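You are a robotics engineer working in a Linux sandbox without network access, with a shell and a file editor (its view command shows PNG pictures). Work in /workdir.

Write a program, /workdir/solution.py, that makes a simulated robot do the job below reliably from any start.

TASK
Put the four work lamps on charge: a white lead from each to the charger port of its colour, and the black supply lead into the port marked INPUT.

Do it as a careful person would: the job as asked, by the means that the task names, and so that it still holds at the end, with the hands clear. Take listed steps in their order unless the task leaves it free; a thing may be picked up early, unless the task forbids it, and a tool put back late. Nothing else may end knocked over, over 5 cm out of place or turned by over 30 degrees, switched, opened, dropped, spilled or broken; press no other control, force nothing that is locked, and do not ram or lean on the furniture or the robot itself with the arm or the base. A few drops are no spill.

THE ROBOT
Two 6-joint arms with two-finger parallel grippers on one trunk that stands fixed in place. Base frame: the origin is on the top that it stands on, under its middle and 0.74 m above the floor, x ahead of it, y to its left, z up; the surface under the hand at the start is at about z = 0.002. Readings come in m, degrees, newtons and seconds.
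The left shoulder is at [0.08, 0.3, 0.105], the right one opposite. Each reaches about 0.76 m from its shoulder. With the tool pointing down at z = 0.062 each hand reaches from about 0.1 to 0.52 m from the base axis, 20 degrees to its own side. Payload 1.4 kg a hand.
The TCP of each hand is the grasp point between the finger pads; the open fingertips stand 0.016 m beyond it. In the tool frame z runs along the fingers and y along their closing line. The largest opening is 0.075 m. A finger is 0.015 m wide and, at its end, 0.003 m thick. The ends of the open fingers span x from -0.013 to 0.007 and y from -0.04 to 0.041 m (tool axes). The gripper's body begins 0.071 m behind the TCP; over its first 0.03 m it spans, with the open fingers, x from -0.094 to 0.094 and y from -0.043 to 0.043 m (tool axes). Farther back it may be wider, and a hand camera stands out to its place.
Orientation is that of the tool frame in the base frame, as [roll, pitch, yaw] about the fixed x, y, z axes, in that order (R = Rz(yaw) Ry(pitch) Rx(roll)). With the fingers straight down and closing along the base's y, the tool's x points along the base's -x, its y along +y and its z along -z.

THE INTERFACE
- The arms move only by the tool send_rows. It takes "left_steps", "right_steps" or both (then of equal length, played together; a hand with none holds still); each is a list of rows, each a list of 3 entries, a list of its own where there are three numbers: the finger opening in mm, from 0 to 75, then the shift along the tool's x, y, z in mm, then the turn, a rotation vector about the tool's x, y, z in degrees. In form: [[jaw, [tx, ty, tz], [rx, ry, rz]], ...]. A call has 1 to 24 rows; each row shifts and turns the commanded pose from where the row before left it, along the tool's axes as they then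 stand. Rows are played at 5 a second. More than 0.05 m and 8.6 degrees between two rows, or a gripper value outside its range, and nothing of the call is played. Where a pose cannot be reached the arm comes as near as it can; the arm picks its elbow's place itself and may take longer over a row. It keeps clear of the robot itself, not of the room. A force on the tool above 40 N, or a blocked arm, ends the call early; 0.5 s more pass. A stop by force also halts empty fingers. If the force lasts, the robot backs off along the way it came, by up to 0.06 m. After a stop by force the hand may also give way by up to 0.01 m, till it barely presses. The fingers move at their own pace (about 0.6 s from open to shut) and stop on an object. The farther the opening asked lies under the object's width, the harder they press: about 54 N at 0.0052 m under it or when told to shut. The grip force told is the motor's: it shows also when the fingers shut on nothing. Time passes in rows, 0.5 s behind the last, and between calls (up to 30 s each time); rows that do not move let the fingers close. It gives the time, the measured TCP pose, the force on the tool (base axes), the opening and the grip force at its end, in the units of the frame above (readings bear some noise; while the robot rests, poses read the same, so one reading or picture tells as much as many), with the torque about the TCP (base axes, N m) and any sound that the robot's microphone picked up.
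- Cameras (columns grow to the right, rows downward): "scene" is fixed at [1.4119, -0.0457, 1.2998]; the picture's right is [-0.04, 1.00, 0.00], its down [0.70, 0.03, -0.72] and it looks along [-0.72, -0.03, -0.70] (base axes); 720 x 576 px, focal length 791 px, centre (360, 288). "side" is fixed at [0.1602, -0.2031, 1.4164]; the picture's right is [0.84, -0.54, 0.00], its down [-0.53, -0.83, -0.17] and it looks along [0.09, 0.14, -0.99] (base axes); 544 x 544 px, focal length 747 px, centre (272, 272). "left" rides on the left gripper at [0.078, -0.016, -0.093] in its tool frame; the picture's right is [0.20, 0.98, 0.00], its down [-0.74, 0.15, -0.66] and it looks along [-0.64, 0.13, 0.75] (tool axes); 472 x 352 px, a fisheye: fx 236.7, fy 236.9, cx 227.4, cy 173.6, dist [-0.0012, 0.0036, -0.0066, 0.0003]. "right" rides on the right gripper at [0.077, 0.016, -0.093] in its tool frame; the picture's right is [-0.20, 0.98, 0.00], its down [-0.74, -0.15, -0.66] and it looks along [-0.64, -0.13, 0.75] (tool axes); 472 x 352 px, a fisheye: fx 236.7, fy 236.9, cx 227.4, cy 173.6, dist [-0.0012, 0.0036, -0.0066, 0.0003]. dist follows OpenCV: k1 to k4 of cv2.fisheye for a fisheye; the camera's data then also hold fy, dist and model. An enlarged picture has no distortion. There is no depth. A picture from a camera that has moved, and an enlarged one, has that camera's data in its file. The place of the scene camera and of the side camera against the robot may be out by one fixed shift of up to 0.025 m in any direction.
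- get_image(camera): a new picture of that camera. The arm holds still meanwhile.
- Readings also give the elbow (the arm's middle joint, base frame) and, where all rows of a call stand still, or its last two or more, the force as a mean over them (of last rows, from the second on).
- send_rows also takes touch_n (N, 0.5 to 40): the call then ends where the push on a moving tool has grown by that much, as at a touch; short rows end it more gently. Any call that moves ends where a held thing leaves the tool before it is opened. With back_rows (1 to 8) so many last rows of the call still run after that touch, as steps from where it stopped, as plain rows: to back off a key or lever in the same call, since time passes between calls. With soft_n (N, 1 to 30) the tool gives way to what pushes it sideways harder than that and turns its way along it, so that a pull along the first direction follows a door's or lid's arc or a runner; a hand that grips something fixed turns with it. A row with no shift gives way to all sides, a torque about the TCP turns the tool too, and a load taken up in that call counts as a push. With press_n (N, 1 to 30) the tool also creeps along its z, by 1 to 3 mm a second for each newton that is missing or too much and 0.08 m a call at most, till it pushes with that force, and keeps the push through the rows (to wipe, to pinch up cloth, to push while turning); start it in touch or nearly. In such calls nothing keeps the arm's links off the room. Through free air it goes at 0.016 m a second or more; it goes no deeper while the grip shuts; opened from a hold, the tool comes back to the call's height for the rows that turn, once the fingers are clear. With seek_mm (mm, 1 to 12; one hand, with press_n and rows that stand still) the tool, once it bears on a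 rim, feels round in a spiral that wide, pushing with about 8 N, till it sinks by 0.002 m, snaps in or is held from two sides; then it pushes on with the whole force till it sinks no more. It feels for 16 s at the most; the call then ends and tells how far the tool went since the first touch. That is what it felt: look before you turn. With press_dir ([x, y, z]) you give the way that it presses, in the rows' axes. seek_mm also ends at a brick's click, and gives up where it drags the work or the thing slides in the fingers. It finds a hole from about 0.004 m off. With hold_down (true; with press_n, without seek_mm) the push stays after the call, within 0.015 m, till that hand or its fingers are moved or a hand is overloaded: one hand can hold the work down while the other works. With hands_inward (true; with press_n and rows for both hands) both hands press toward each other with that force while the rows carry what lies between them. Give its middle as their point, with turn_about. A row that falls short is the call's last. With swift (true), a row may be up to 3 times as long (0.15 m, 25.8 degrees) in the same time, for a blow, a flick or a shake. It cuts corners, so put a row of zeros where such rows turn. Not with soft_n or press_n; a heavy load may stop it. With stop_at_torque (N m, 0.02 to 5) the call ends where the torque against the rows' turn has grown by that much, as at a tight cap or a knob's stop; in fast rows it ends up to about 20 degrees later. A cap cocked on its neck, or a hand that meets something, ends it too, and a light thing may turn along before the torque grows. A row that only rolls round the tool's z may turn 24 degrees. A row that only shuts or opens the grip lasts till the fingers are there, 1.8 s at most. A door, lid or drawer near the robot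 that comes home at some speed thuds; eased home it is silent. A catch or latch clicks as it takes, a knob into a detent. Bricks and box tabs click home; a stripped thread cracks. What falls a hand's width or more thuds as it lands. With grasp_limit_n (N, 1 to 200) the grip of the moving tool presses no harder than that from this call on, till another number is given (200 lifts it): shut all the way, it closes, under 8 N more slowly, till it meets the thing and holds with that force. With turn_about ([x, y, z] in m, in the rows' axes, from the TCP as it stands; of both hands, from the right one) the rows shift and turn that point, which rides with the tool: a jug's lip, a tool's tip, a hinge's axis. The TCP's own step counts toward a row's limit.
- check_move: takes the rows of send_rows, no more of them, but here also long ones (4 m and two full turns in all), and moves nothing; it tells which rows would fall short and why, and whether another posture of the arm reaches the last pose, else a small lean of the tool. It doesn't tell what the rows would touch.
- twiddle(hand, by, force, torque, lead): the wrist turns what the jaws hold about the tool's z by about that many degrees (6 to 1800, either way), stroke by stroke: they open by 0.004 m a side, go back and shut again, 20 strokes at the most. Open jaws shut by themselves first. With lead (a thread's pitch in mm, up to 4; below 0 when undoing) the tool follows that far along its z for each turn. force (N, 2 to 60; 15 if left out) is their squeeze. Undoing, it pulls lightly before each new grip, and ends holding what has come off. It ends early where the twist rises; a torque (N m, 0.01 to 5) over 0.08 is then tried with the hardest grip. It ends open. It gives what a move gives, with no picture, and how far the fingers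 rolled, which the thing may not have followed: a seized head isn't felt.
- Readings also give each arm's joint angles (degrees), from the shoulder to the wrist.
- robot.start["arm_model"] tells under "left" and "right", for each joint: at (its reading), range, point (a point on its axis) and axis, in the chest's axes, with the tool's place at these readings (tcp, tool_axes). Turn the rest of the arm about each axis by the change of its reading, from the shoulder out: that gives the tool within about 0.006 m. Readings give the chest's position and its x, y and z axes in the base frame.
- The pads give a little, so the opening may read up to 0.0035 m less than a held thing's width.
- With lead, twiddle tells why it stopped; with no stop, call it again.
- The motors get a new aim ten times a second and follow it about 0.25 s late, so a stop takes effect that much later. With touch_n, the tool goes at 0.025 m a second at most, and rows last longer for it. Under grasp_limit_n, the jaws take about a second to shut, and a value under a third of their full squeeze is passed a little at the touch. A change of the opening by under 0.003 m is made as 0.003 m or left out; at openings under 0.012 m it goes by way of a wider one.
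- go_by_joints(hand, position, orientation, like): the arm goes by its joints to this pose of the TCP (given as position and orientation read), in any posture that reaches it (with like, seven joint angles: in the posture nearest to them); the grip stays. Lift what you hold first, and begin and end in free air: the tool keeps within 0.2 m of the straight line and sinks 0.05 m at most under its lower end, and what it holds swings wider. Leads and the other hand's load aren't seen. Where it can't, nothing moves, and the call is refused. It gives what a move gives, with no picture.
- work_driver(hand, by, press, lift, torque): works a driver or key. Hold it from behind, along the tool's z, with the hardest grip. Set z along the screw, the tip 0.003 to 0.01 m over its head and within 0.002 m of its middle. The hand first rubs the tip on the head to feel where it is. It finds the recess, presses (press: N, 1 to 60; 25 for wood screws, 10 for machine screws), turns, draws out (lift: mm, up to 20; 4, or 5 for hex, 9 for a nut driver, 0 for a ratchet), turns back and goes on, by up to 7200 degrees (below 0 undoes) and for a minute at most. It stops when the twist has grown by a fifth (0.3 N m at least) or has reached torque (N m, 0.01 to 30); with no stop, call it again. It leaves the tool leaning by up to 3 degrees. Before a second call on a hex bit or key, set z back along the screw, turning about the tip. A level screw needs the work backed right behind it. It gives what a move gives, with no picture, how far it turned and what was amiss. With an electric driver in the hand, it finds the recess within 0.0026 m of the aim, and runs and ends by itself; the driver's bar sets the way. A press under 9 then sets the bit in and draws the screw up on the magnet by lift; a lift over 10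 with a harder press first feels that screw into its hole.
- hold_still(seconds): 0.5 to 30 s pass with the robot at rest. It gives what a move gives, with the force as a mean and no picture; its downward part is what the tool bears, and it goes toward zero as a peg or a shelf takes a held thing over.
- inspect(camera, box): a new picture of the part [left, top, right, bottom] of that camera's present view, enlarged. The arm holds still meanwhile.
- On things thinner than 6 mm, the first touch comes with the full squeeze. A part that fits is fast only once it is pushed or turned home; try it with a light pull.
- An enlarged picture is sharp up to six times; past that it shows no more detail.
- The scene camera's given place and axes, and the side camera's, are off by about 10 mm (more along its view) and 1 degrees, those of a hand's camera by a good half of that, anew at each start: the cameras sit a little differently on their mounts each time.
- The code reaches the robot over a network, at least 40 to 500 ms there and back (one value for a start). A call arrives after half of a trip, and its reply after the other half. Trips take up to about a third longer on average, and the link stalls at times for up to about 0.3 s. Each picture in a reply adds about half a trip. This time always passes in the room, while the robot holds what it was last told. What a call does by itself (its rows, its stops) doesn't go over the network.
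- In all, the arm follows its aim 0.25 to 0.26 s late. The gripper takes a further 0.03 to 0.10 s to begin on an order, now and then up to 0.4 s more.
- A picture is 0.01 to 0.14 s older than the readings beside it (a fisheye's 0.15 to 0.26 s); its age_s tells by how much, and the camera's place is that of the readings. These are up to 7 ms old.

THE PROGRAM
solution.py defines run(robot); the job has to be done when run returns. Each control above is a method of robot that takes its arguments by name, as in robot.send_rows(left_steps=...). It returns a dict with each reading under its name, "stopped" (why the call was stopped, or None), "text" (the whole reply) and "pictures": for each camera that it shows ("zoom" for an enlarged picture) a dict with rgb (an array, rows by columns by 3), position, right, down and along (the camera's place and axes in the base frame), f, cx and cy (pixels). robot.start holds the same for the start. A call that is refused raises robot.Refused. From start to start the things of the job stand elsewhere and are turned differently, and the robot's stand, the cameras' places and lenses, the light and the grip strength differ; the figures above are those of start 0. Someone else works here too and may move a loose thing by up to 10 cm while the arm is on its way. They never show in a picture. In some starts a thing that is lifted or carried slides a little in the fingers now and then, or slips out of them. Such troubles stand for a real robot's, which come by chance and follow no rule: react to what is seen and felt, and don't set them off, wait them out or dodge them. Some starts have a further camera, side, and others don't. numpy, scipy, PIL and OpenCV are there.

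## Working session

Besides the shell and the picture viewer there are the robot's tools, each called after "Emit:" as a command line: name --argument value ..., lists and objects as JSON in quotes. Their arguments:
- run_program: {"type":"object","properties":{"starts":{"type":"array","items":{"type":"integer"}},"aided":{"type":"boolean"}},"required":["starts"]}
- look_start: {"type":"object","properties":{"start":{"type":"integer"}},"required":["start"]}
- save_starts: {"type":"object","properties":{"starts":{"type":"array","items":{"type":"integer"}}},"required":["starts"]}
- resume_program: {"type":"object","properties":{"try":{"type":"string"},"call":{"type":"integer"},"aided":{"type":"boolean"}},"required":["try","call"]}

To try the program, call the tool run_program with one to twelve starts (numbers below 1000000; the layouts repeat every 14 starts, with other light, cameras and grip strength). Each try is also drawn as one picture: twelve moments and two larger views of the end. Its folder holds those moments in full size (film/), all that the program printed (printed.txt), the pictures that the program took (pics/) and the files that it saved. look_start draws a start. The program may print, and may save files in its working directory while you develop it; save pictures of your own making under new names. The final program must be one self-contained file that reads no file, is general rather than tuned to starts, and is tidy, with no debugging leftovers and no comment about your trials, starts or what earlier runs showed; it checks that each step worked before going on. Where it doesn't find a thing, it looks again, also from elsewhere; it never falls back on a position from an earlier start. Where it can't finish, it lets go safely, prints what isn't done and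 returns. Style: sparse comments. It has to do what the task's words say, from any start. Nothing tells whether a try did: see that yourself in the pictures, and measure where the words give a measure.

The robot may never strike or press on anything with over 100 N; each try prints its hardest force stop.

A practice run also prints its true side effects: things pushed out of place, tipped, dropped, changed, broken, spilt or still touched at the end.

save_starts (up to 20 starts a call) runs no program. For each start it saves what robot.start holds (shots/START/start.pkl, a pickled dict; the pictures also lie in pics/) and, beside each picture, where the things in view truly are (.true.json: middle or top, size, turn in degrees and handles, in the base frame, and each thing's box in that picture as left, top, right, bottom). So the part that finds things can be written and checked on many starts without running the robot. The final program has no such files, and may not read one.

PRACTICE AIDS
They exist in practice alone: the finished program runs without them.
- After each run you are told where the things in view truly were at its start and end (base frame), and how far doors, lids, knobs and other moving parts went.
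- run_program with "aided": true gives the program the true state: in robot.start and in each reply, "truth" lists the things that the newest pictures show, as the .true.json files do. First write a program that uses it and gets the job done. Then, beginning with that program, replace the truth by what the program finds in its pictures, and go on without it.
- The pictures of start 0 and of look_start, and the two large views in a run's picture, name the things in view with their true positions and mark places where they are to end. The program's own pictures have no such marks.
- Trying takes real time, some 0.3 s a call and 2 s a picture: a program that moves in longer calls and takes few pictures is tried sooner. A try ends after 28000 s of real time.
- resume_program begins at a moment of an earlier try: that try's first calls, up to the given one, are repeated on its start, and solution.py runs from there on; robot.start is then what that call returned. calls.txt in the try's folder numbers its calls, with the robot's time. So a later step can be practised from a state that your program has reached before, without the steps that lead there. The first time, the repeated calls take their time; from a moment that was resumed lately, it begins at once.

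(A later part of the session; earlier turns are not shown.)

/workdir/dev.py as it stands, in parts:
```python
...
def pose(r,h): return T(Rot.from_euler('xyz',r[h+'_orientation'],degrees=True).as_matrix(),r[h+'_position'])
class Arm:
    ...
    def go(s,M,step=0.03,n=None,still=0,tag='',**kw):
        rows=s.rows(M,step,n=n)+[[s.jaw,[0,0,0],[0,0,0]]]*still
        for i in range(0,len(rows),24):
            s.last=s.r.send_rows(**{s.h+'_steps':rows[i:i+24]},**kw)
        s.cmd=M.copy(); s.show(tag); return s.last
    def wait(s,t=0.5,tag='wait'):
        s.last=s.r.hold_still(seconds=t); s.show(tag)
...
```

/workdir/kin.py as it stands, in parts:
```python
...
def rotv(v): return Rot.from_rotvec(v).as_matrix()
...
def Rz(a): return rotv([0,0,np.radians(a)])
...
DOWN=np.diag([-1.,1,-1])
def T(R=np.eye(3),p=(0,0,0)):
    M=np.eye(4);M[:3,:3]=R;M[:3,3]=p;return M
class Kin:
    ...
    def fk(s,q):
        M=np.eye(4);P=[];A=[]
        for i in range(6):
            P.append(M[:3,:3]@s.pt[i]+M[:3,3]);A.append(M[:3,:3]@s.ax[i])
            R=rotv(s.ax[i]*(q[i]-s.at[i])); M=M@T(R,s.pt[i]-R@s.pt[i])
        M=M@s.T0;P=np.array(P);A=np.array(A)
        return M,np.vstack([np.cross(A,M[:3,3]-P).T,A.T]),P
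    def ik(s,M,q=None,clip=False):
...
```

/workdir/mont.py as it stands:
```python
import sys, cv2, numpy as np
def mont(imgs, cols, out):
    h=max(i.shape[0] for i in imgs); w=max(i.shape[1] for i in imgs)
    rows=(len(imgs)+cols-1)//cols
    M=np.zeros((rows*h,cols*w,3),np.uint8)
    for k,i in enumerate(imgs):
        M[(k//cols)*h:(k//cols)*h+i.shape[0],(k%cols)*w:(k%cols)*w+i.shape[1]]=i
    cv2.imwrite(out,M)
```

```bash
cd /workdir; grep cmd runs/004_start2/printed.txt | cut -c1-190
```

```text
zero       t=0.8 cmd [ 398.3 -294.9  122.3] err [0.1 0.3 0. ] [ 0.  -0.   0.1] F [-0.5, 0.4, 0.4] q [0.5, 25.9, 0.0, 73.5, 81.7, 89.5, 0.7] 0.075 
zero       t=1.5 cmd [ 398.3 -294.9  122.3] err [0.1 0.3 0. ] [ 0.  -0.   0.1] F [-0.6, -0.2, 0.4] q [0.5, 25.9, 0.0, 73.5, 81.7, 89.5, 0.7] 0.075 
zero       t=2.3 cmd [ 398.3 -294.9  122.3] err [0.1 0.3 0. ] [ 0.  -0.   0.1] F [0.1, 0.4, 0.6] q [0.5, 25.9, 0.0, 73.5, 81.7, 89.5, 0.7] 0.075 
go         t=4.2 cmd [ 300. -200.   60.] err [-0.7  1.6 -0.7] [0.2 1.4 0.3] F [5.8, 1.3, 1.2] q [19.4, 9.4, 0.0, 109.7, 62.1, 89.4, 19.1] 0.075 
wait       t=5.3 cmd [ 300. -200.   60.] err [ 0.4  1.8 -1.3] [0.2 1.1 0.1] F [4.8, 0.1, 1.1] q [19.5, 9.4, 0.0, 109.9, 61.7, 89.5, 19.4] 0.075 
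wait       t=6.3 cmd [ 300. -200.   60.] err [ 0.3  1.8 -1.3] [0.1 1.1 0.1] F [5.2, 1.4, 1.8] q [19.5, 9.4, 0.0, 109.9, 61.7, 89.5, 19.4] 0.075 
wait       t=7.3 cmd [ 300. -200.   60.] err [ 0.2  1.9 -1.4] [0.1 1.1 0.1] F [4.4, 2.0, 0.7] q [19.5, 9.4, 0.0, 109.9, 61.7, 89.5, 19.4] 0.075 
wait       t=8.4 cmd [ 300. -200.   60.] err [ 0.1  1.9 -1.4] [0.1 1.1 0.1] F [5.3, 1.9, 0.0] q [19.5, 9.4, 0.0, 109.9, 61.7, 89.5, 19.4] 0.075 
zero       t=9.1 cmd [ 300. -200.   60.] err [ 0.1  1.9 -1.4] [0.1 1.1 0.1] F [5.6, 0.6, 0.5] q [19.5, 9.3, 0.0, 109.9, 61.7, 89.5, 19.4] 0.075 
zero       t=9.9 cmd [ 300. -200.   60.] err [ 0.   1.9 -1.4] [0.1 1.1 0.1] F [4.6, 1.3, 0.3] q [19.5, 9.3, 0.0, 109.9, 61.7, 89.5, 19.4] 0.075 
ax0 1      t=10.7 cmd [ 301. -200.   60.] err [-0.9  1.7 -1.4] [0.1 1.1 0.1] F [5.2, 1.2, -0.2] q [19.5, 9.3, 0.0, 110.0, 61.7, 89.5, 19.4] 0.075 
ax0 1      t=11.4 cmd [ 302. -200.   60.] err [-1.8  1.5 -1.4] [ 0.1  1.1 -0. ] F [3.1, 1.1, -0.2] q [19.3, 9.3, 0.0, 110.0, 61.7, 89.5, 19.4] 0.075 
ax0 1      t=12.2 cmd [ 303. -200.   60.] err [-2.7  1.3 -1.5] [ 0.1  1.1 -0.1] F [1.2, 0.7, -0.7] q [19.3, 9.4, 0.0, 109.9, 61.7, 89.5, 19.4] 0.075 
ax0 1      t=12.9 cmd [ 304. -200.   60.] err [-3.6  1.3 -1.5] [ 0.1  1.1 -0.1] F [0.6, 1.0, -1.5] q [19.3, 9.4, 0.0, 109.9, 61.7, 89.5, 19.4] 0.075 
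ax0 1      t=13.7 cmd [ 305. -200.   60.] err [-4.5  1.  -1.5] [ 0.1  1.1 -0.1] F [-0.6, -0.1, -0.6] q [19.2, 9.4, 0.0, 109.9, 61.7, 89.5, 19.3] 0.075 
wait       t=14.7 cmd [ 305. -200.   60.] err [-4.4  1.  -1.4] [ 0.1  1.1 -0.1] F [0.0, -0.7, -1.1] q [19.2, 9.4, 0.0, 109.9, 61.7, 89.5, 19.3] 0.075 
ax0 -1     t=15.4 cmd [ 304. -200.   60.] err [-3.3  1.2 -1.4] [ 0.1  1.  -0.1] F [1.3, -0.1, 0.2] q [19.3, 9.4, 0.0, 109.9, 61.7, 89.5, 19.4] 0.075 
ax0 -1     t=16.2 cmd [ 303. -200.   60.] err [-2.3  1.2 -1.4] [ 0.1  1.  -0.1] F [1.3, 0.2, -0.8] q [19.3, 9.3, 0.0, 109.9, 61.7, 89.5, 19.4] 0.075 
ax0 -1     t=16.9 cmd [ 302. -200.   60.] err [-1.5  1.6 -1.3] [ 0.1  1.  -0. ] F [2.9, 1.4, 0.0] q [19.3, 9.3, 0.0, 109.9, 61.7, 89.5, 19.4] 0.075 
ax0 -1     t=17.7 cmd [ 301. -200.   60.] err [-0.1  1.1 -1.2] [ 0.2  0.9 -0.1] F [3.8, 0.9, 0.4] q [19.3, 9.3, 0.0, 109.9, 61.6, 89.5, 19.4] 0.075 
ax0 -1     t=18.5 cmd [ 300. -200.   60.] err [ 0.6  1.2 -1.5] [ 0.2  1.  -0. ] F [4.4, 1.3, 1.7] q [19.3, 9.3, 0.0, 110.0, 61.5, 89.5, 19.4] 0.075 
wait       t=19.5 cmd [ 300. -200.   60.] err [ 0.6  1.2 -1.5] [ 0.2  1.  -0. ] F [4.6, 2.7, 1.1] q [19.3, 9.3, 0.0, 110.0, 61.5, 89.5, 19.4] 0.075 
ax1 1      t=20.2 cmd [ 300. -199.   60.] err [ 0.1  0.8 -1.7] [0.2 1.  0.1] F [4.7, 1.0, 0.3] q [19.4, 9.3, 0.0, 110.1, 61.5, 89.5, 19.4] 0.075 
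ax1 1      t=21.0 cmd [ 300. -198.   60.] err [ 0.1 -0.2 -1.7] [0.2 1.  0.1] F [5.2, 0.6, 1.0] q [19.4, 9.3, 0.0, 110.1, 61.5, 89.5, 19.4] 0.075 
ax1 1      t=21.8 cmd [ 300. -197.   60.] err [ 0.  -0.9 -1.7] [ 0.2  1.  -0. ] F [3.2, 0.1, 0.3] q [19.5, 9.3, 0.0, 110.1, 61.5, 89.5, 19.5] 0.075 
ax1 1      t=22.5 cmd [ 300. -196.   60.] err [ 0.  -1.7 -1.8] [ 0.2  1.  -0.1] F [4.0, -0.8, 1.1] q [19.5, 9.3, 0.0, 110.1, 61.5, 89.5, 19.6] 0.075 
ax1 1      t=23.2 cmd [ 300. -195.   60.] err [-0.2 -1.7 -1.8] [ 0.2  1.  -0. ] F [4.1, 0.1, 1.0] q [19.8, 9.3, 0.0, 110.1, 61.5, 89.5, 19.8] 0.075 
wait       t=24.3 cmd [ 300. -195.   60.] err [-0.2 -1.6 -1.8] [ 0.2  1.  -0.1] F [4.2, -0.1, 0.5] q [19.8, 9.3, 0.0, 110.1, 61.5, 89.5, 19.8] 0.075 
ax1 -1     t=25.1 cmd [ 300. -196.   60.] err [-0.3 -0.6 -1.8] [ 0.2  1.  -0.1] F [2.3, -0.6, 1.2] q [19.8, 9.3, 0.0, 110.1, 61.5, 89.5, 19.8] 0.075 
ax1 -1     t=25.8 cmd [ 300. -197.   60.] err [-0.4  0.3 -1.8] [ 0.1  1.  -0.1] F [4.6, 0.1, 0.6] q [19.8, 9.2, 0.0, 110.1, 61.5, 89.5, 19.8] 0.075 
ax1 -1     t=26.6 cmd [ 300. -198.   60.] err [-0.3  0.7 -1.7] [ 0.1  1.  -0.2] F [4.0, 1.8, 0.8] q [19.6, 9.2, 0.0, 110.1, 61.5, 89.5, 19.8] 0.075 
ax1 -1     t=27.3 cmd [ 300. -199.   60.] err [-0.3  1.7 -1.7] [ 0.1  1.  -0.2] F [5.2, 1.7, 0.7] q [19.6, 9.2, 0.0, 110.1, 61.5, 89.5, 19.8] 0.075 
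ax1 -1     t=28.1 cmd [ 300. -200.   60.] err [-0.6  2.1 -1.7] [ 0.1  0.9 -0.3] F [5.0, 2.2, 0.5] q [19.5, 9.1, 0.0, 110.3, 61.5, 89.5, 19.8] 0.075 
wait       t=29.1 cmd [ 300. -200.   60.] err [-0.7  2.  -1.7] [ 0.1  0.9 -0.3] F [5.5, 2.1, 1.3] q [19.5, 9.0, 0.0, 110.3, 61.5, 89.5, 19.8] 0.075 
ax2 1      t=29.8 cmd [ 300. -200.   61.] err [-0.7  1.9 -2.7] [ 0.1  0.9 -0.3] F [4.2, 1.8, 1.0] q [19.5, 9.0, 0.0, 110.3, 61.5, 89.6, 19.8] 0.075 
ax2 1      t=30.6 cmd [ 300. -200.   62.] err [-0.8  1.8 -3.6] [ 0.1  1.  -0.3] F [3.8, 2.4, -0.8] q [19.5, 9.0, 0.0, 110.3, 61.5, 89.6, 19.8] 0.075 
ax2 1      t=31.3 cmd [ 300. -200.   63.] err [-0.9  1.8 -4.6] [ 0.1  1.  -0.3] F [2.7, 2.0, -1.4] q [19.5, 9.0, 0.0, 110.3, 61.5, 89.6, 19.8] 0.075 
ax2 1      t=32.1 cmd [ 300. -200.   64.] err [-1.   1.8 -5.5] [ 0.1  1.  -0.3] F [3.7, 2.0, -1.0] q [19.5, 9.0, 0.0, 110.3, 61.6, 89.6, 19.8] 0.075 
ax2 1      t=32.9 cmd [ 300. -200.   65.] err [-1.1  1.4 -6.3] [ 0.1  1.  -0.3] F [2.8, 0.1, -1.9] q [19.5, 9.0, 0.0, 110.3, 61.6, 89.6, 19.8] 0.075 
wait       t=33.9 cmd [ 300. -200.   65.] err [-1.   1.4 -6.2] [ 0.1  1.  -0.3] F [2.3, 1.4, -2.2] q [19.5, 9.0, 0.0, 110.3, 61.6, 89.6, 19.8] 0.075 
ax2 -1     t=34.6 cmd [ 300. -200.   64.] err [-0.9  1.5 -5.2] [ 0.1  1.  -0.3] F [1.9, 0.7, -1.4] q [19.5, 9.0, 0.0, 110.3, 61.6, 89.6, 19.8] 0.075 
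ax2 -1     t=35.4 cmd [ 300. -200.   63.] err [-0.9  1.5 -4.2] [ 0.1  1.  -0.3] F [1.9, 1.0, -2.8] q [19.5, 9.0, 0.0, 110.3, 61.6, 89.6, 19.8] 0.075 
ax2 -1     t=36.1 cmd [ 300. -200.   62.] err [-0.6  1.5 -3.3] [ 0.1  0.9 -0.3] F [4.2, 1.4, -0.2] q [19.5, 9.0, 0.0, 110.3, 61.5, 89.6, 19.8] 0.075 
ax2 -1     t=36.9 cmd [ 300. -200.   61.] err [-0.5  1.7 -2.4] [ 0.1  0.9 -0.3] F [3.1, 1.9, 0.0] q [19.5, 9.0, 0.0, 110.3, 61.5, 89.6, 19.8] 0.075 
ax2 -1     t=37.6 cmd [ 300. -200.   60.] err [-0.7  2.2 -1.5] [ 0.2  0.9 -0.2] F [4.2, 1.2, 0.6] q [19.6, 9.0, 0.0, 110.3, 61.5, 89.6, 19.8] 0.075 
wait       t=38.7 cmd [ 300. -200.   60.] err [-0.6  1.9 -1.5] [ 0.1  0.9 -0.3] F [3.7, 1.9, 0.1] q [19.5, 9.0, 0.0, 110.3, 61.5, 89.6, 19.8] 0.075 
rot0 1     t=39.4 cmd [ 300. -200.   60.] err [-0.1  1.8 -1.6] [-0.7  0.8  0. ] F [4.1, 2.4, 1.5] q [19.4, 9.0, 0.0, 110.3, 61.3, 89.4, 19.4] 0.075 
rot0 1     t=40.2 cmd [ 300. -200.   60.] err [ 0.   0.9 -2.5] [-1.    0.8   0.11] F [5.0, 2.8, 1.0] q [18.9, 8.8, 0.0, 110.8, 60.9, 88.8, 18.8] 0.075 
rot0 1     t=40.9 cmd [ 300. -200.   60.] err [ 0.4  1.5 -2.1] [-1.1   0.6   0.11] F [5.2, 3.2, 1.0] q [18.5, 8.5, 0.0, 111.0, 60.4, 88.0, 18.5] 0.075 
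rot0 -1    t=41.7 cmd [ 300. -200.   60.] err [ 0.4  1.4 -2.2] [0.1 0.6 0.1] F [4.3, 2.5, -0.2] q [18.4, 8.4, 0.0, 111.2, 60.3, 87.8, 18.4] 0.075 
rot0 -1    t=42.4 cmd [ 300. -200.   60.] err [ 0.3  0.7 -2.4] [0.6 0.5 0.3] F [2.0, 0.3, 0.0] q [18.6, 8.4, 0.0, 111.2, 60.4, 88.3, 18.4] 0.075 
rot0 -1    t=43.2 cmd [ 300. -200.   60.] err [ 0.9 -0.9 -2.6] [ 0.7  0.2 -0.2] F [1.8, -0.5, -1.6] q [18.8, 8.4, 0.0, 111.2, 60.4, 89.3, 19.0] 0.075 
rot1 1     t=43.9 cmd [ 300. -200.   60.] err [-2.6 -1.2 -1.7] [ 0.2  0.  -0. ] F [-4.1, -1.7, -1.7] q [19.0, 8.5, 0.0, 111.0, 61.4, 89.5, 19.0] 0.075 
rot1 1     t=44.7 cmd [ 300. -200.   60.] err [-1.2 -1.2 -0.9] [ 0.1 -0.5 -0.1] F [-5.2, -1.6, -2.3] q [18.9, 9.2, 0.0, 110.0, 62.2, 89.4, 19.0] 0.075 
rot1 1     t=45.4 cmd [ 300. -200.   60.] err [-1.7 -1.3 -0.4] [-0.1 -0.7 -0.1] F [-5.8, -1.8, -1.9] q [18.9, 9.8, 0.0, 109.3, 63.1, 89.4, 19.0] 0.075 
rot1 -1    t=46.2 cmd [ 300. -200.   60.] err [-1.5 -1.3 -0.4] [-0.1  0.2 -0.1] F [-1.9, -1.0, -0.5] q [18.9, 9.8, 0.0, 109.3, 63.0, 89.4, 19.0] 0.075 
rot1 -1    t=47.0 cmd [ 300. -200.   60.] err [ 0.  -0.6 -0.5] [-0.1  0.8  0. ] F [2.8, 0.2, -0.2] q [19.0, 9.8, 0.0, 109.4, 62.6, 89.5, 19.0] 0.075 
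rot1 -1    t=47.7 cmd [ 300. -200.   60.] err [ 0.6 -0.4 -2.2] [ 0.1  1.4 -0. ] F [5.2, 2.3, 1.2] q [19.0, 9.6, 0.0, 109.9, 61.8, 89.5, 19.0] 0.075 
rot2 1     t=48.5 cmd [ 300. -200.   60.] err [ 0.7 -0.4 -2. ] [ 0.09  1.2  -0.8 ] F [5.7, 2.2, 0.7] q [19.0, 9.4, 0.0, 110.0, 61.6, 89.5, 18.8] 0.075 
rot2 1     t=49.2 cmd [ 300. -200.   60.] err [ 0.7 -0.8 -2. ] [ 0.17  1.2  -1.2 ] F [5.3, 1.3, 0.7] q [19.1, 9.4, 0.0, 110.0, 61.6, 89.5, 18.2] 0.075 
rot2 1     t=50.0 cmd [ 300. -200.   60.] err [ 0.7 -1.6 -2.2] [ 0.15  1.11 -1.  ] F [5.8, 0.3, 0.6] q [19.1, 9.4, 0.0, 110.0, 61.6, 89.5, 17.1] 0.075 
rot2 -1    t=50.7 cmd [ 300. -200.   60.] err [ 0.7 -1.6 -2.2] [0.16 1.11 0.2 ] F [6.0, 1.3, 1.0] q [19.1, 9.4, 0.0, 110.0, 61.5, 89.5, 16.9] 0.075 
rot2 -1    t=51.5 cmd [ 300. -200.   60.] err [ 0.8 -1.1 -1.9] [0.18 1.   0.5 ] F [6.0, 0.8, 1.4] q [19.1, 9.3, 0.0, 110.1, 61.5, 89.5, 17.6] 0.075 
rot2 -1    t=52.2 cmd [ 300. -200.   60.] err [ 0.8 -0.4 -1.8] [0.2 0.9 0.3] F [5.3, 1.8, 0.6] q [19.1, 9.2, 0.0, 110.1, 61.4, 89.5, 18.8] 0.075 
go         t=53.8 cmd [ 420. -260.   60.] err [0.8 2.4 2.7] [ 0.39 -1.3  -0.8 ] F [-6.1, -1.4, -1.4] q [5.8, 29.7, 0.0, 81.0, 67.9, 89.8, 6.6] 0.0 
wait       t=54.8 cmd [ 420. -260.   60.] err [-2.6  1.7  3. ] [ 0.3 -0.4 -0.3] F [-8.2, -1.2, -2.2] q [5.8, 29.7, 0.0, 81.0, 68.9, 89.8, 6.1] 0.0 
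down       t=55.5 cmd [ 420. -260.   30.] err [-5.2  1.6  8.2] [ 0.2  0.4 -0.3] F [-0.4, 0.1, 2.0] q [5.8, 31.0, 0.0, 84.9, 64.5, 89.8, 6.1] 0.0 
down       t=56.3 cmd [ 420. -260.   27.] err [0.6 2.1 9.5] [ 0.3 -1.  -0.3] F [0.4, 0.4, 2.3] q [5.8, 31.0, 0.0, 85.1, 62.9, 89.8, 6.1] 0.0 
down       t=57.0 cmd [ 420. -260.   24.] err [ 1.3  2.1 10.1] [ 0.3 -1.  -0.3] F [-0.3, 0.8, 2.5] q [5.8, 31.3, 0.0, 85.2, 62.5, 89.8, 6.1] 0.0 
down       t=57.8 cmd [ 420. -260.   21.] err [0.8 2.1 9.9] [ 0.3 -1.  -0.3] F [-0.7, -0.5, 2.4] q [5.8, 31.4, 0.0, 85.8, 61.8, 89.8, 6.1] 0.0 
down       t=58.5 cmd [ 420. -260.   18.] err [ 2.   2.3 10. ] [ 0.3 -1.  -0.3] F [-0.3, 1.1, 3.0] q [5.8, 31.8, 0.0, 85.8, 61.4, 89.8, 6.1] 0.0 
down       t=59.3 cmd [ 420. -260.   15.] err [1.9 2.5 9.8] [ 0.3 -1.  -0.3] F [-0.1, 0.4, 2.0] q [5.8, 31.9, 0.0, 86.3, 60.7, 89.8, 6.1] 0.0 
down       t=60.0 cmd [ 420. -260.   12.] err [ 2.7  2.2 10.6] [ 0.3 -1.1 -0.3] F [1.4, 0.4, 2.1] q [5.8, 32.1, 0.0, 86.6, 60.2, 89.8, 6.1] 0.0 
down       t=60.8 cmd [ 420. -260.    9.] err [ 2.7  2.1 10.2] [ 0.3 -1.  -0.3] F [0.6, 0.7, 3.2] q [5.8, 32.4, 0.0, 86.9, 59.7, 89.8, 6.1] 0.0 
down       t=61.6 cmd [ 420. -260.    6.] err [ 3.2  2.1 11.3] [ 0.3 -1.1 -0.3] F [0.7, 1.3, 5.5] q [5.8, 32.6, 0.0, 87.1, 59.2, 89.8, 6.1] 0.0 
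down       t=62.3 cmd [ 420. -260.    3.] err [ 3.2  2.1 14.1] [ 0.3 -1.1 -0.3] F [1.3, 1.2, 6.1] q [5.8, 32.6, 0.0, 87.1, 59.2, 89.8, 6.1] 0.0 
down       t=63.1 cmd [ 420. -260.    0.] err [ 3.2  2.3 17. ] [ 0.3 -1.1 -0.3] F [2.9, 0.8, 7.5] q [5.8, 32.6, 0.0, 87.1, 59.2, 89.8, 6.1] 0.0 
down       t=63.8 cmd [ 420. -260.   -3.] err [ 3.2  2.1 19.9] [ 0.3 -1.1 -0.3] F [3.7, 0.7, 8.9] q [5.8, 32.6, 0.0, 87.1, 59.2, 89.8, 6.1] 0.0 
down       t=64.6 cmd [ 420. -260.   -6.] err [ 3.2  2.2 23. ] [ 0.3 -1.1 -0.3] F [3.7, 0.6, 11.0] q [5.8, 32.6, 0.0, 87.2, 59.1, 89.8, 6.1] 0.0 
down       t=65.3 cmd [ 420. -260.   -9.] err [ 3.2  2.  25.9] [ 0.3 -1.1 -0.3] F [4.8, 0.4, 13.9] q [5.8, 32.6, 0.0, 87.2, 59.1, 89.8, 6.1] 0.0 
wait       t=66.3 cmd [ 420. -260.   -9.] err [ 3.2  2.  25.9] [ 0.4 -1.1 -0.3] F [5.4, 1.4, 12.8] q [5.8, 32.6, 0.0, 87.2, 59.1, 89.8, 6.1] 0.0 
wait       t=67.4 cmd [ 420. -260.   -9.] err [ 3.2  2.  25.9] [ 0.4 -1.1 -0.3] F [5.3, 1.3, 13.9] q [5.8, 32.6, 0.0, 87.2, 59.1, 89.8, 6.1] 0.0 
go         t=68.5 cmd [ 420. -260.   60.] err [  0.4   1.8 -12.7] [ 0.2  0.8 -0.3] F [0.7, 0.5, -2.5] q [5.8, 32.3, 0.0, 80.9, 67.7, 89.8, 6.0] 0.0 
wait       t=69.6 cmd [ 420. -260.   60.] err [ -3.7   1.3 -11.4] [ 0.   1.8 -0.3] F [-0.4, 0.1, -3.4] q [5.8, 32.3, 0.0, 80.8, 68.7, 89.8, 6.0] 0.0 
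touch      t=70.7 cmd [ 420. -260.    0.] err [-3.1  1.8 48.1] [ 0.1  1.7 -0.2] F [0.2, -0.3, -0.4] q [5.8, 32.3, 0.0, 80.8, 68.5, 89.7, 6.0] 0.0 stopped in row 1 (right hand): the force on 
zero       t=71.5 cmd [ 420. -260.    0.] err [-3.1  1.8 48.1] [ 0.1  1.7 -0.2] F [-0.3, -0.6, 0.4] q [5.8, 32.3, 0.0, 80.8, 68.5, 89.7, 6.0] 0.0 
wait       t=72.5 cmd [ 420. -260.    0.] err [-3.1  1.8 48.1] [ 0.1  1.7 -0.2] F [0.3, 0.0, 0.5] q [5.8, 32.3, 0.0, 80.8, 68.5, 89.7, 6.0] 0.0 
```

```bash
cd /workdir; cat >> dev.py <<'E'
class Log:
    def __init__(s,robot): s.r=robot; s.start=robot.start; s.Refused=robot.Refused; s.log=[]; s.n=0; s.note=None
    def __getattr__(s,name):
        def f(**kw):
            r=getattr(s.r,name)(**kw)
            if r['pictures']: s.n+=1
            s.log.append(dict(call=name,kw=kw,r={k:v for k,v in r.items() if k not in('pictures','text')},pic=s.n if r['pictures'] else None,note=s.note))
            return r
        return f
    def save(s): pickle.dump(s.log,open('log.pkl','wb'))
E
cat > solution.py <<'E'
import sys; sys.path.insert(0,'/workdir')
from dev import *
def run(robot):
    robot=Log(robot)
    a=Arm(robot,'left')
    k=Kin(robot.start['arm_model']['left'],np.array(robot.start['chest position']))
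    a.jaw=16
    a.go(T(DOWN,(0.30,0.08,0.1)),tag='go')
    M=T(DOWN,(0.30,0.08,0.045)); a.go(M,tag='go');a.wait()
    robot.get_image(camera='left')
    robot.inspect(camera='left',box=[0,0,472,352])
    q0,_=k.ik(M)
    for j in range(6):
        for d in [1,2,2.5,3,2,1,0,-0.5,-1,-2,-3,-1,0]:
            q=q0.copy(); q[j]+=np.radians(d*(1 if j<3 else 1.5))
            robot.note=(j,np.degrees(q))
            a.go(k.fk(q)[0],tag=f'{j} {d}',still=2)
            robot.inspect(camera='left',box=[110,0,400,60])
    robot.save()
E
```

```text
(no output)
```

Emit:
run_program --starts '[2]'

```text
start 2: the program ran to its end; ended at 100 s after 161 calls; force stops 0; side effects: none; picture: runs/005_start2/film.png
truly, at the start (base frame, m): white lead middle [0.391, -0.332, 0.004]; white flat plug middle [0.283, -0.324, 0.007], turned 100.0 degrees; white round plug middle [0.292, -0.377, 0.007], turned 100.0 degrees; white lead middle [0.434, -0.149, 0.004]; white flat plug middle [0.326, -0.164, 0.007], turned 112.0 degrees; white round plug middle [0.346, -0.214, 0.007], turned 112.0 degrees; white lead middle [0.455, 0.071, 0.004]; white flat plug middle [0.351, 0.04, 0.007], turned 92.0 degrees; white round plug middle [0.348, 0.094, 0.007], turned 92.0 degrees; white lead middle [0.382, 0.21, 0.004]; white flat plug middle [0.273, 0.203, 0.007], turned 79.0 degrees; white round plug middle [0.283, 0.256, 0.007], turned 79.0 degrees; black supply lead middle [0.348, -0.025, 0.004]; black round plug middle [0.295, -0.095, 0.007], turned 96.0 degrees; lantern deck middle [0.382, 0.468, 0.028], turned 82.0 degrees; led board middle [0.211, 0.382, 0.043], turned 90.0 degrees
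truly, at the end (base frame, m): white lead middle [0.391, -0.332, 0.004]; white flat plug middle [0.283, -0.324, 0.007], turned 100.0 degrees; white round plug middle [0.292, -0.377, 0.007], turned 100.0 degrees; white lead middle [0.434, -0.149, 0.004]; white flat plug middle [0.326, -0.164, 0.007], turned 112.0 degrees; white round plug middle [0.346, -0.214, 0.007], turned 112.0 degrees; white lead middle [0.455, 0.071, 0.004]; white flat plug middle [0.351, 0.04, 0.007], turned 92.0 degrees; white round plug middle [0.348, 0.094, 0.007], turned 92.0 degrees; white lead middle [0.382, 0.21, 0.004]; white flat plug middle [0.273, 0.203, 0.007], turned 79.0 degrees; white round plug middle [0.283, 0.256, 0.007], turned 79.0 degrees; black supply lead middle [0.348, -0.025, 0.004]; black round plug middle [0.295, -0.095, 0.007], turned 96.0 degrees; green work lamp middle [0.211, 0.102, 0.028], turned 89.0 degrees; yellow work lamp middle [0.207, -0.249, 0.028], turned 87.0 degrees
 69.74  47.63] err [2.84 0.06 2.47] [-0.04 -0.85 -0.11] F [-1.9, 0.9, -0.1] q [37.7, 20.9, 0.0, 97.3, 61.0, 86.0, 37.6] 0.0165 
4 -1       t=82.5 cmd [297.34  76.56  45.76] err [ 1.16 -2.26  3.34] [-0.91 -0.22 -0.08] F [0.8, 0.8, 1.5] q [37.7, 20.9, 0.0, 97.4, 61.0, 87.9, 37.6] 0.0165 
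4 0        t=83.7 cmd [300.  80.  45.] err [ 1.  -2.3  2.8] [-0.9 -0.3 -0.1] F [-1.2, 1.2, 0.2] q [37.7, 20.9, 0.0, 97.3, 61.0, 89.5, 37.6] 0.0165 
5 1        t=84.9 cmd [300.02  78.85  45.  ] err [ 1.18 -1.55  2.8 ] [-0.8  -0.22 -0.7 ] F [-2.8, 2.9, 0.3] q [37.7, 20.9, 0.0, 97.3, 61.0, 89.5, 38.5] 0.0165 
5 2        t=86.1 cmd [300.06  77.7   45.  ] err [ 1.14 -1.7   3.1 ] [-0.79 -0.24 -0.7 ] F [-2.0, 2.0, 0.0] q [37.7, 21.0, 0.0, 97.3, 61.1, 89.5, 40.0] 0.0165 
5 2.5      t=87.3 cmd [300.1   77.13  45.  ] err [ 1.   -1.73  2.9 ] [-0.79 -0.25 -0.55] F [-2.5, 2.6, 0.0] q [37.7, 21.0, 0.0, 97.3, 61.1, 89.5, 40.9] 0.0165 
5 3        t=88.6 cmd [300.14  76.55  45.  ] err [ 1.06 -1.85  3.  ] [-0.79 -0.16 -0.6 ] F [-1.7, 1.7, 0.3] q [37.7, 21.0, 0.0, 97.3, 61.1, 89.5, 41.6] 0.0165 
5 2        t=89.8 cmd [300.06  77.7   45.  ] err [ 0.84 -2.6   3.  ] [-0.79 -0.15  0.7 ] F [-3.5, 2.7, -0.2] q [37.7, 21.0, 0.0, 97.3, 61.2, 89.5, 41.4] 0.0165 
5 1        t=91.0 cmd [300.02  78.85  45.  ] err [ 1.18 -2.35  2.9 ] [-0.8  -0.13  0.7 ] F [-0.2, -0.7, 1.4] q [37.6, 21.0, 0.0, 97.3, 61.1, 89.4, 39.9] 0.0165 
5 0        t=92.2 cmd [300.  80.  45.] err [ 0.8 -2.6  3. ] [-0.8  -0.11  0.9 ] F [-1.7, 1.7, -1.1] q [37.7, 21.0, 0.0, 97.3, 61.2, 89.5, 38.5] 0.0165 
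5 -0.5     t=93.5 cmd [300.    80.58  45.  ] err [ 0.8  -2.78  3.  ] [-0.8  -0.19  0.75] F [-0.9, -0.8, 0.7] q [37.7, 21.0, 0.0, 97.3, 61.1, 89.4, 37.7] 0.0165 
5 -1       t=94.7 cmd [300.01  81.15  45.  ] err [ 0.79 -2.75  2.9 ] [-0.8  -0.08  0.7 ] F [-2.6, 1.7, -0.7] q [37.7, 21.0, 0.0, 97.3, 61.2, 89.5, 36.9] 0.0165 
5 -2       t=95.9 cmd [300.06  82.3   45.  ] err [ 0.94 -2.5   2.9 ] [-0.81 -0.16  0.8 ] F [-0.4, 0.3, 0.9] q [37.7, 21.0, 0.0, 97.3, 61.1, 89.4, 35.5] 0.0165 
5 -3       t=97.1 cmd [300.13  83.45  45.  ] err [ 1.07 -2.25  2.8 ] [-0.81 -0.14  0.7 ] F [1.0, -0.4, 0.4] q [37.6, 21.0, 0.0, 97.3, 61.1, 89.4, 33.8] 0.0165 
5 -1       t=98.4 cmd [300.01  81.15  45.  ] err [ 1.09 -1.45  2.9 ] [-0.81 -0.17 -0.8 ] F [0.7, -0.6, 1.8] q [37.7, 21.0, 0.0, 97.3, 61.1, 89.5, 35.4] 0.0165 
5 0        t=99.6 cmd [300.  80.  45.] err [ 0.5 -1.6  2.8] [-0.8 -0.1 -0.7] F [-0.2, -0.5, 0.6] q [37.7, 21.0, 0.0, 97.3, 61.1, 89.5, 37.0] 0.0165
```

```bash
cd /workdir; ls runs/005_start2/pics | head -20; python3 -c "
from mont import *
P='runs/005_start2/pics/'
mont([cv2.imread(P+n) for n in ['001_left.png','002_zoom.png','003_zoom.png']],3,'v/a.png')
"; cat runs/005_start2/pics/003_zoom.json
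```

```text
000_left.json
000_left.png
000_right.json
000_right.png
000_scene.json
000_scene.png
000_side.json
000_side.png
004_left.json
004_left.png
005_zoom.json
005_zoom.png
008_zoom.json
008_zoom.png
010_zoom.json
010_zoom.png
012_zoom.json
012_zoom.png
014_zoom.json
014_zoom.png[ WARN:0@0.009] global loadsave.cpp:275 findDecoder imread_('runs/005_start2/pics/001_left.png'): can't open/read file: check file path/integrity
[ WARN:0@0.010] global loadsave.cpp:275 findDecoder imread_('runs/005_start2/pics/002_zoom.png'): can't open/read file: check file path/integrity
[ WARN:0@0.010] global loadsave.cpp:275 findDecoder imread_('runs/005_start2/pics/003_zoom.png'): can't open/read file: check file path/integrity
Traceback (most recent call last):
  File "<string>", line 4, in <module>
    mont([cv2.imread(P+n) for n in ['001_left.png','002_zoom.png','003_zoom.png']],3,'v/a.png')
    ~~~~^^^^^^^^^^^^^^^^^^^^^^^^^^^^^^^^^^^^^^^^^^^^^^^^^^^^^^^^^^^^^^^^^^^^^^^^^^^^^^^^^^^^^^^
  File "/workdir/mont.py", line 3, in mont
    h=max(i.shape[0] for i in imgs); w=max(i.shape[1] for i in imgs)
  File "/workdir/mont.py", line 3, in <genexpr>
    h=max(i.shape[0] for i in imgs); w=max(i.shape[1] for i in imgs)
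          ^^^^^^^
AttributeError: 'NoneType' object has no attribute 'shape'
cat: runs/005_start2/pics/003_zoom.json: No such file or directory
```

```bash
cd /workdir; python3 -c "
from mont import *
P='runs/005_start2/pics/'
mont([cv2.imread(P+n) for n in ['004_left.png','005_zoom.png','008_zoom.png']],3,'v/a.png')
"; cat runs/005_start2/pics/008_zoom.json; head -12 runs/005_start2/calls.txt
```

```text
{"position": [0.2188, 0.0628, 0.1461], "right": [-0.1776, 0.984, -0.0128], "down": [0.7376, 0.1417, 0.6603], "along": [0.6516, 0.1077, -0.7509], "f": 250.3, "cx": 171.8, "cy": 452.0, "age_s": 0.214}1 2.2 s send_rows
2 3.1 s send_rows
3 4.2 s hold_still
4 4.2 s get_image
5 4.3 s inspect
6 5.5 s send_rows
7 5.5 s inspect
8 6.7 s send_rows
9 6.7 s inspect
10 7.9 s send_rows
11 7.9 s inspect
12 9.1 s send_rows
```

View /workdir/v/a.png

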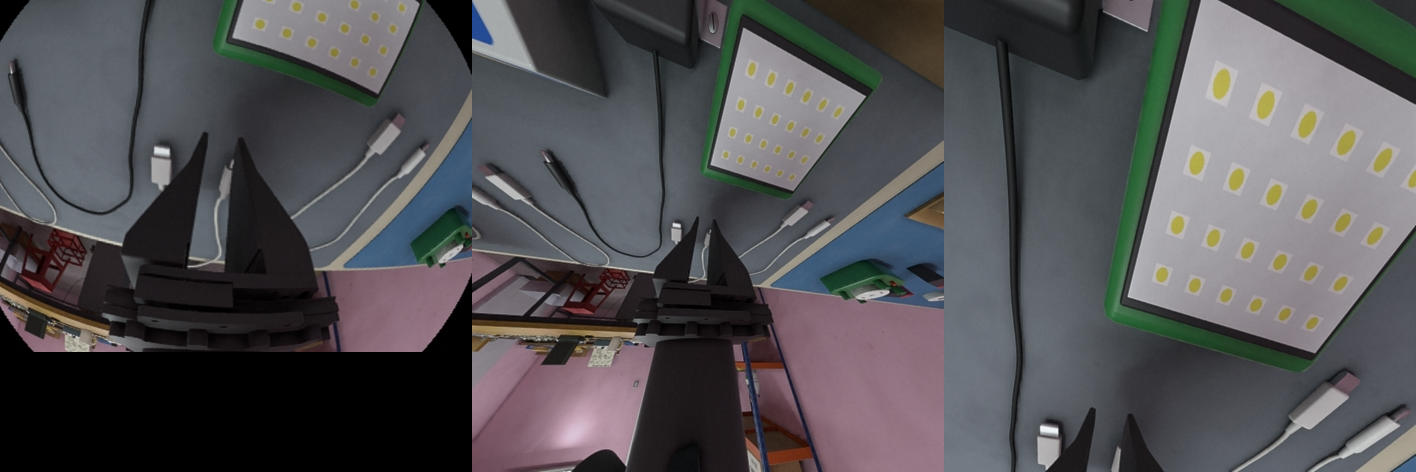

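```bash
cd /workdir; cat > cal.py <<'E'
import numpy as np, cv2, json, pickle
from kin import *
from scipy.optimize import least_squares
np.set_printoptions(precision=2,suppress=True,linewidth=200)
class Pic:
    def __init__(s,path):
        d=json.load(open(path+'.json')); s.rgb=cv2.imread(path+'.png')[:,:,::-1].copy()
        s.K=np.array([[d['f'],0,d['cx']],[0,d['f'],d['cy']],[0,0,1]])
        s.T=T(Rot.from_matrix(np.array([d['right'],d['down'],d['along']]).T).as_matrix(),d['position'])
    def rect(s,P,size,res,Tc=None):
        Tc=s.T if Tc is None else Tc
        M=np.linalg.inv(Tc)@P
        A=np.array([[res,0,-(size[0]-1)/2*res],[0,res,-(size[1]-1)/2*res],[0,0,1]])
        H=s.K@M[:3][:,[0,1,3]]@A
        H0=np.array([[1,0,-.5],[0,1,-.5],[0,0,1]])@H
        return cv2.warpPerspective(s.rgb,H0,size,flags=cv2.INTER_LINEAR|cv2.WARP_INVERSE_MAP),H
def hom(H,p):
    p=np.c_[p,np.ones(len(p))]@H.T; return p[:,:2]/p[:,2:]
def leds(pic,c):
    im,H=pic.rect(T(np.eye(3),(c[0],c[1],0.054)),(800,800),0.0002)
    f=im.astype(np.float32); y=(f[...,0]+f[...,1])/2-f[...,2]
    m=(y>35)&(f[...,1]>0.8*f[...,0])&(f[...,0]>0.8*f[...,1])
    n,l,st,ce=cv2.connectedComponentsWithStats(m.astype(np.uint8))
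    out=[]
    for i in range(1,n):
        if 120<st[i,4]<700 and 0.6<st[i,2]/st[i,3]<1.6:
            k=cv2.dilate((l==i).astype(np.uint8),np.ones((7,7)))>0
            w=np.clip(y-10,0,None)*k; yy,xx=np.nonzero(k); w=w[k]
            out.append([(xx*w).sum()/w.sum(),(yy*w).sum()/w.sum()])
    p=np.array(out)
    d=np.linalg.norm(p[:,None]-p[None],axis=2); np.fill_diagonal(d,1e9)
    i,j=np.nonzero(d<1.2*np.median(d.min(1))); v=p[j]-p[i]
    a=np.angle(np.exp(4j*np.arctan2(v[:,1],v[:,0])).sum())/4; s=np.median(d.min(1))
    g=p@np.array([[np.cos(a),-np.sin(a)],[np.sin(a),np.cos(a)]])/s
    i0=np.argmin(np.linalg.norm(g-np.median(g,0),axis=1)); g-=g[i0]
    k=np.linalg.norm(g,axis=1)<1.7
    for it in range(3):
        Hh,_=cv2.findHomography(p[k],np.round(g[k])); g=hom(Hh,p); k=(np.abs(g-np.round(g)).max(1)<0.2)&(np.abs(g).max(1)<3.6)
    g=np.round(g[k]); g-=(g.max(0)+g.min(0))/2
    return g,hom(H,p[k])
def pnp(pic,X,uv,T0):
    def res(x):
        M=np.linalg.inv(T(rotv(x[:3])@T0[:3,:3],T0[:3,3]+x[3:])); c=(X@M[:3,:3].T+M[:3,3])@pic.K.T
        return (c[:,:2]/c[:,2:]-uv).ravel()
    r=least_squares(res,np.zeros(6)); x=r.x
    return T(rotv(x[:3])@T0[:3,:3],T0[:3,3]+x[3:]),np.sqrt(np.mean(r.fun**2))
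E
cat > t1.py <<'E'
from cal import *
for n,c in [(11,(0.211,0.102)),(12,(0.09,0.09)),(3,(0.211,0.102)),(4,(0.09,0.09))]:
    p=Pic(f'runs/003_start2/pics/{n:03d}_zoom'); g,uv=leds(p,c)
    d=np.c_[uv,np.ones(len(uv))]@np.linalg.inv(p.K).T@p.T[:3,:3].T; X=p.T[:3,3]+d*((0.054-p.T[2,3])/d[:,2])[:,None]
    A=np.linalg.lstsq(np.c_[g,np.ones(len(g))],X[:,:2],rcond=None)[0]*1000
    print(n,len(g),g.max(0),np.linalg.norm(A[:2],axis=1),A[2],np.abs(np.c_[g,np.ones(len(g))]@A-X[:,:2]*1000).max())
E
python3 t1.py
```

```text
11 24 [1.5 2.5] [11.05 10.35] [223.71  84.44] 0.04187088038766262
12 24 [1.5 2.5] [11.03 10.34] [ 94.7  101.52] 0.045855257402237726
3 24 [1.5 2.5] [11.29 10.55] [207.43 103.52] 0.04598532798297583
4 24 [1.5 2.5] [11.27 10.6 ] [ 75.46 122.48] 0.04153954663028969
```

```bash
cd /workdir; cat > t2.py <<'E'
from cal import *
from dev import pose
L=pickle.load(open('runs/005_start2/log.pkl','rb'))
s=pickle.load(open('shots/2/start.pkl','rb'))
k=Kin(s['arm_model']['left'],np.array(s['chest position']))
Tl=T(Rz(-1),(0.211,0.102,0.054))
rows=[]
for i,e in enumerate(L):
    if e['call']=='inspect' and e['note']:
        r=L[i-1]['r']; P=pose(r,'left'); q,_=k.ik(P)
        p=Pic(f'runs/005_start2/pics/{i+1:03d}_zoom'); g,uv=leds(p,(0.211,0.102))
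        if g[:,0].max()!=1.5 or g[:,1].max()!=2.5: print('partial',g.max(0)); continue
        X=np.c_[g*[0.0112,0.0105],np.zeros(len(g))]@Tl[:3,:3].T+Tl[:3,3]
        Tc,rms=pnp(p,X,uv,p.T)
        Pt=Tc@np.linalg.inv(p.T)@P
        qt,_=k.ik(Pt)
        j,qc=e['note']
        print(j,'c-r',qc-np.degrees(q),'r %.2f'%np.degrees(q[j]),'true-r',np.degrees(qt-q),(Pt[:3,3]-P[:3,3])*1000,'%.2f'%rms)
        rows.append((qc,np.degrees(q),k.fk(q)[1].T@np.r_[r['left_mean force'],r['left_torque']],np.array(r['left_joint angles'])[[0,1,3,4,5,6]]))
qc,q,tau,qr=[np.array(x) for x in zip(*rows)]
print((q-qr).mean(0),(q-qr).std(0))
for j in range(6): print(j,np.polyfit(np.radians(qc-q)[:,j],tau[:,j],1))
E
python3 t2.py
```

```text
Traceback (most recent call last):
  File "/workdir/t2.py", line 11, in <module>
    p=Pic(f'runs/005_start2/pics/{i+1:03d}_zoom'); g,uv=leds(p,(0.211,0.102))
  File "/workdir/cal.py", line 7, in __init__
    d=json.load(open(path+'.json')); s.rgb=cv2.imread(path+'.png')[:,:,::-1].copy()
                ~~~~^^^^^^^^^^^^^^
FileNotFoundError: [Errno 2] No such file or directory: 'runs/005_start2/pics/007_zoom.json'
```

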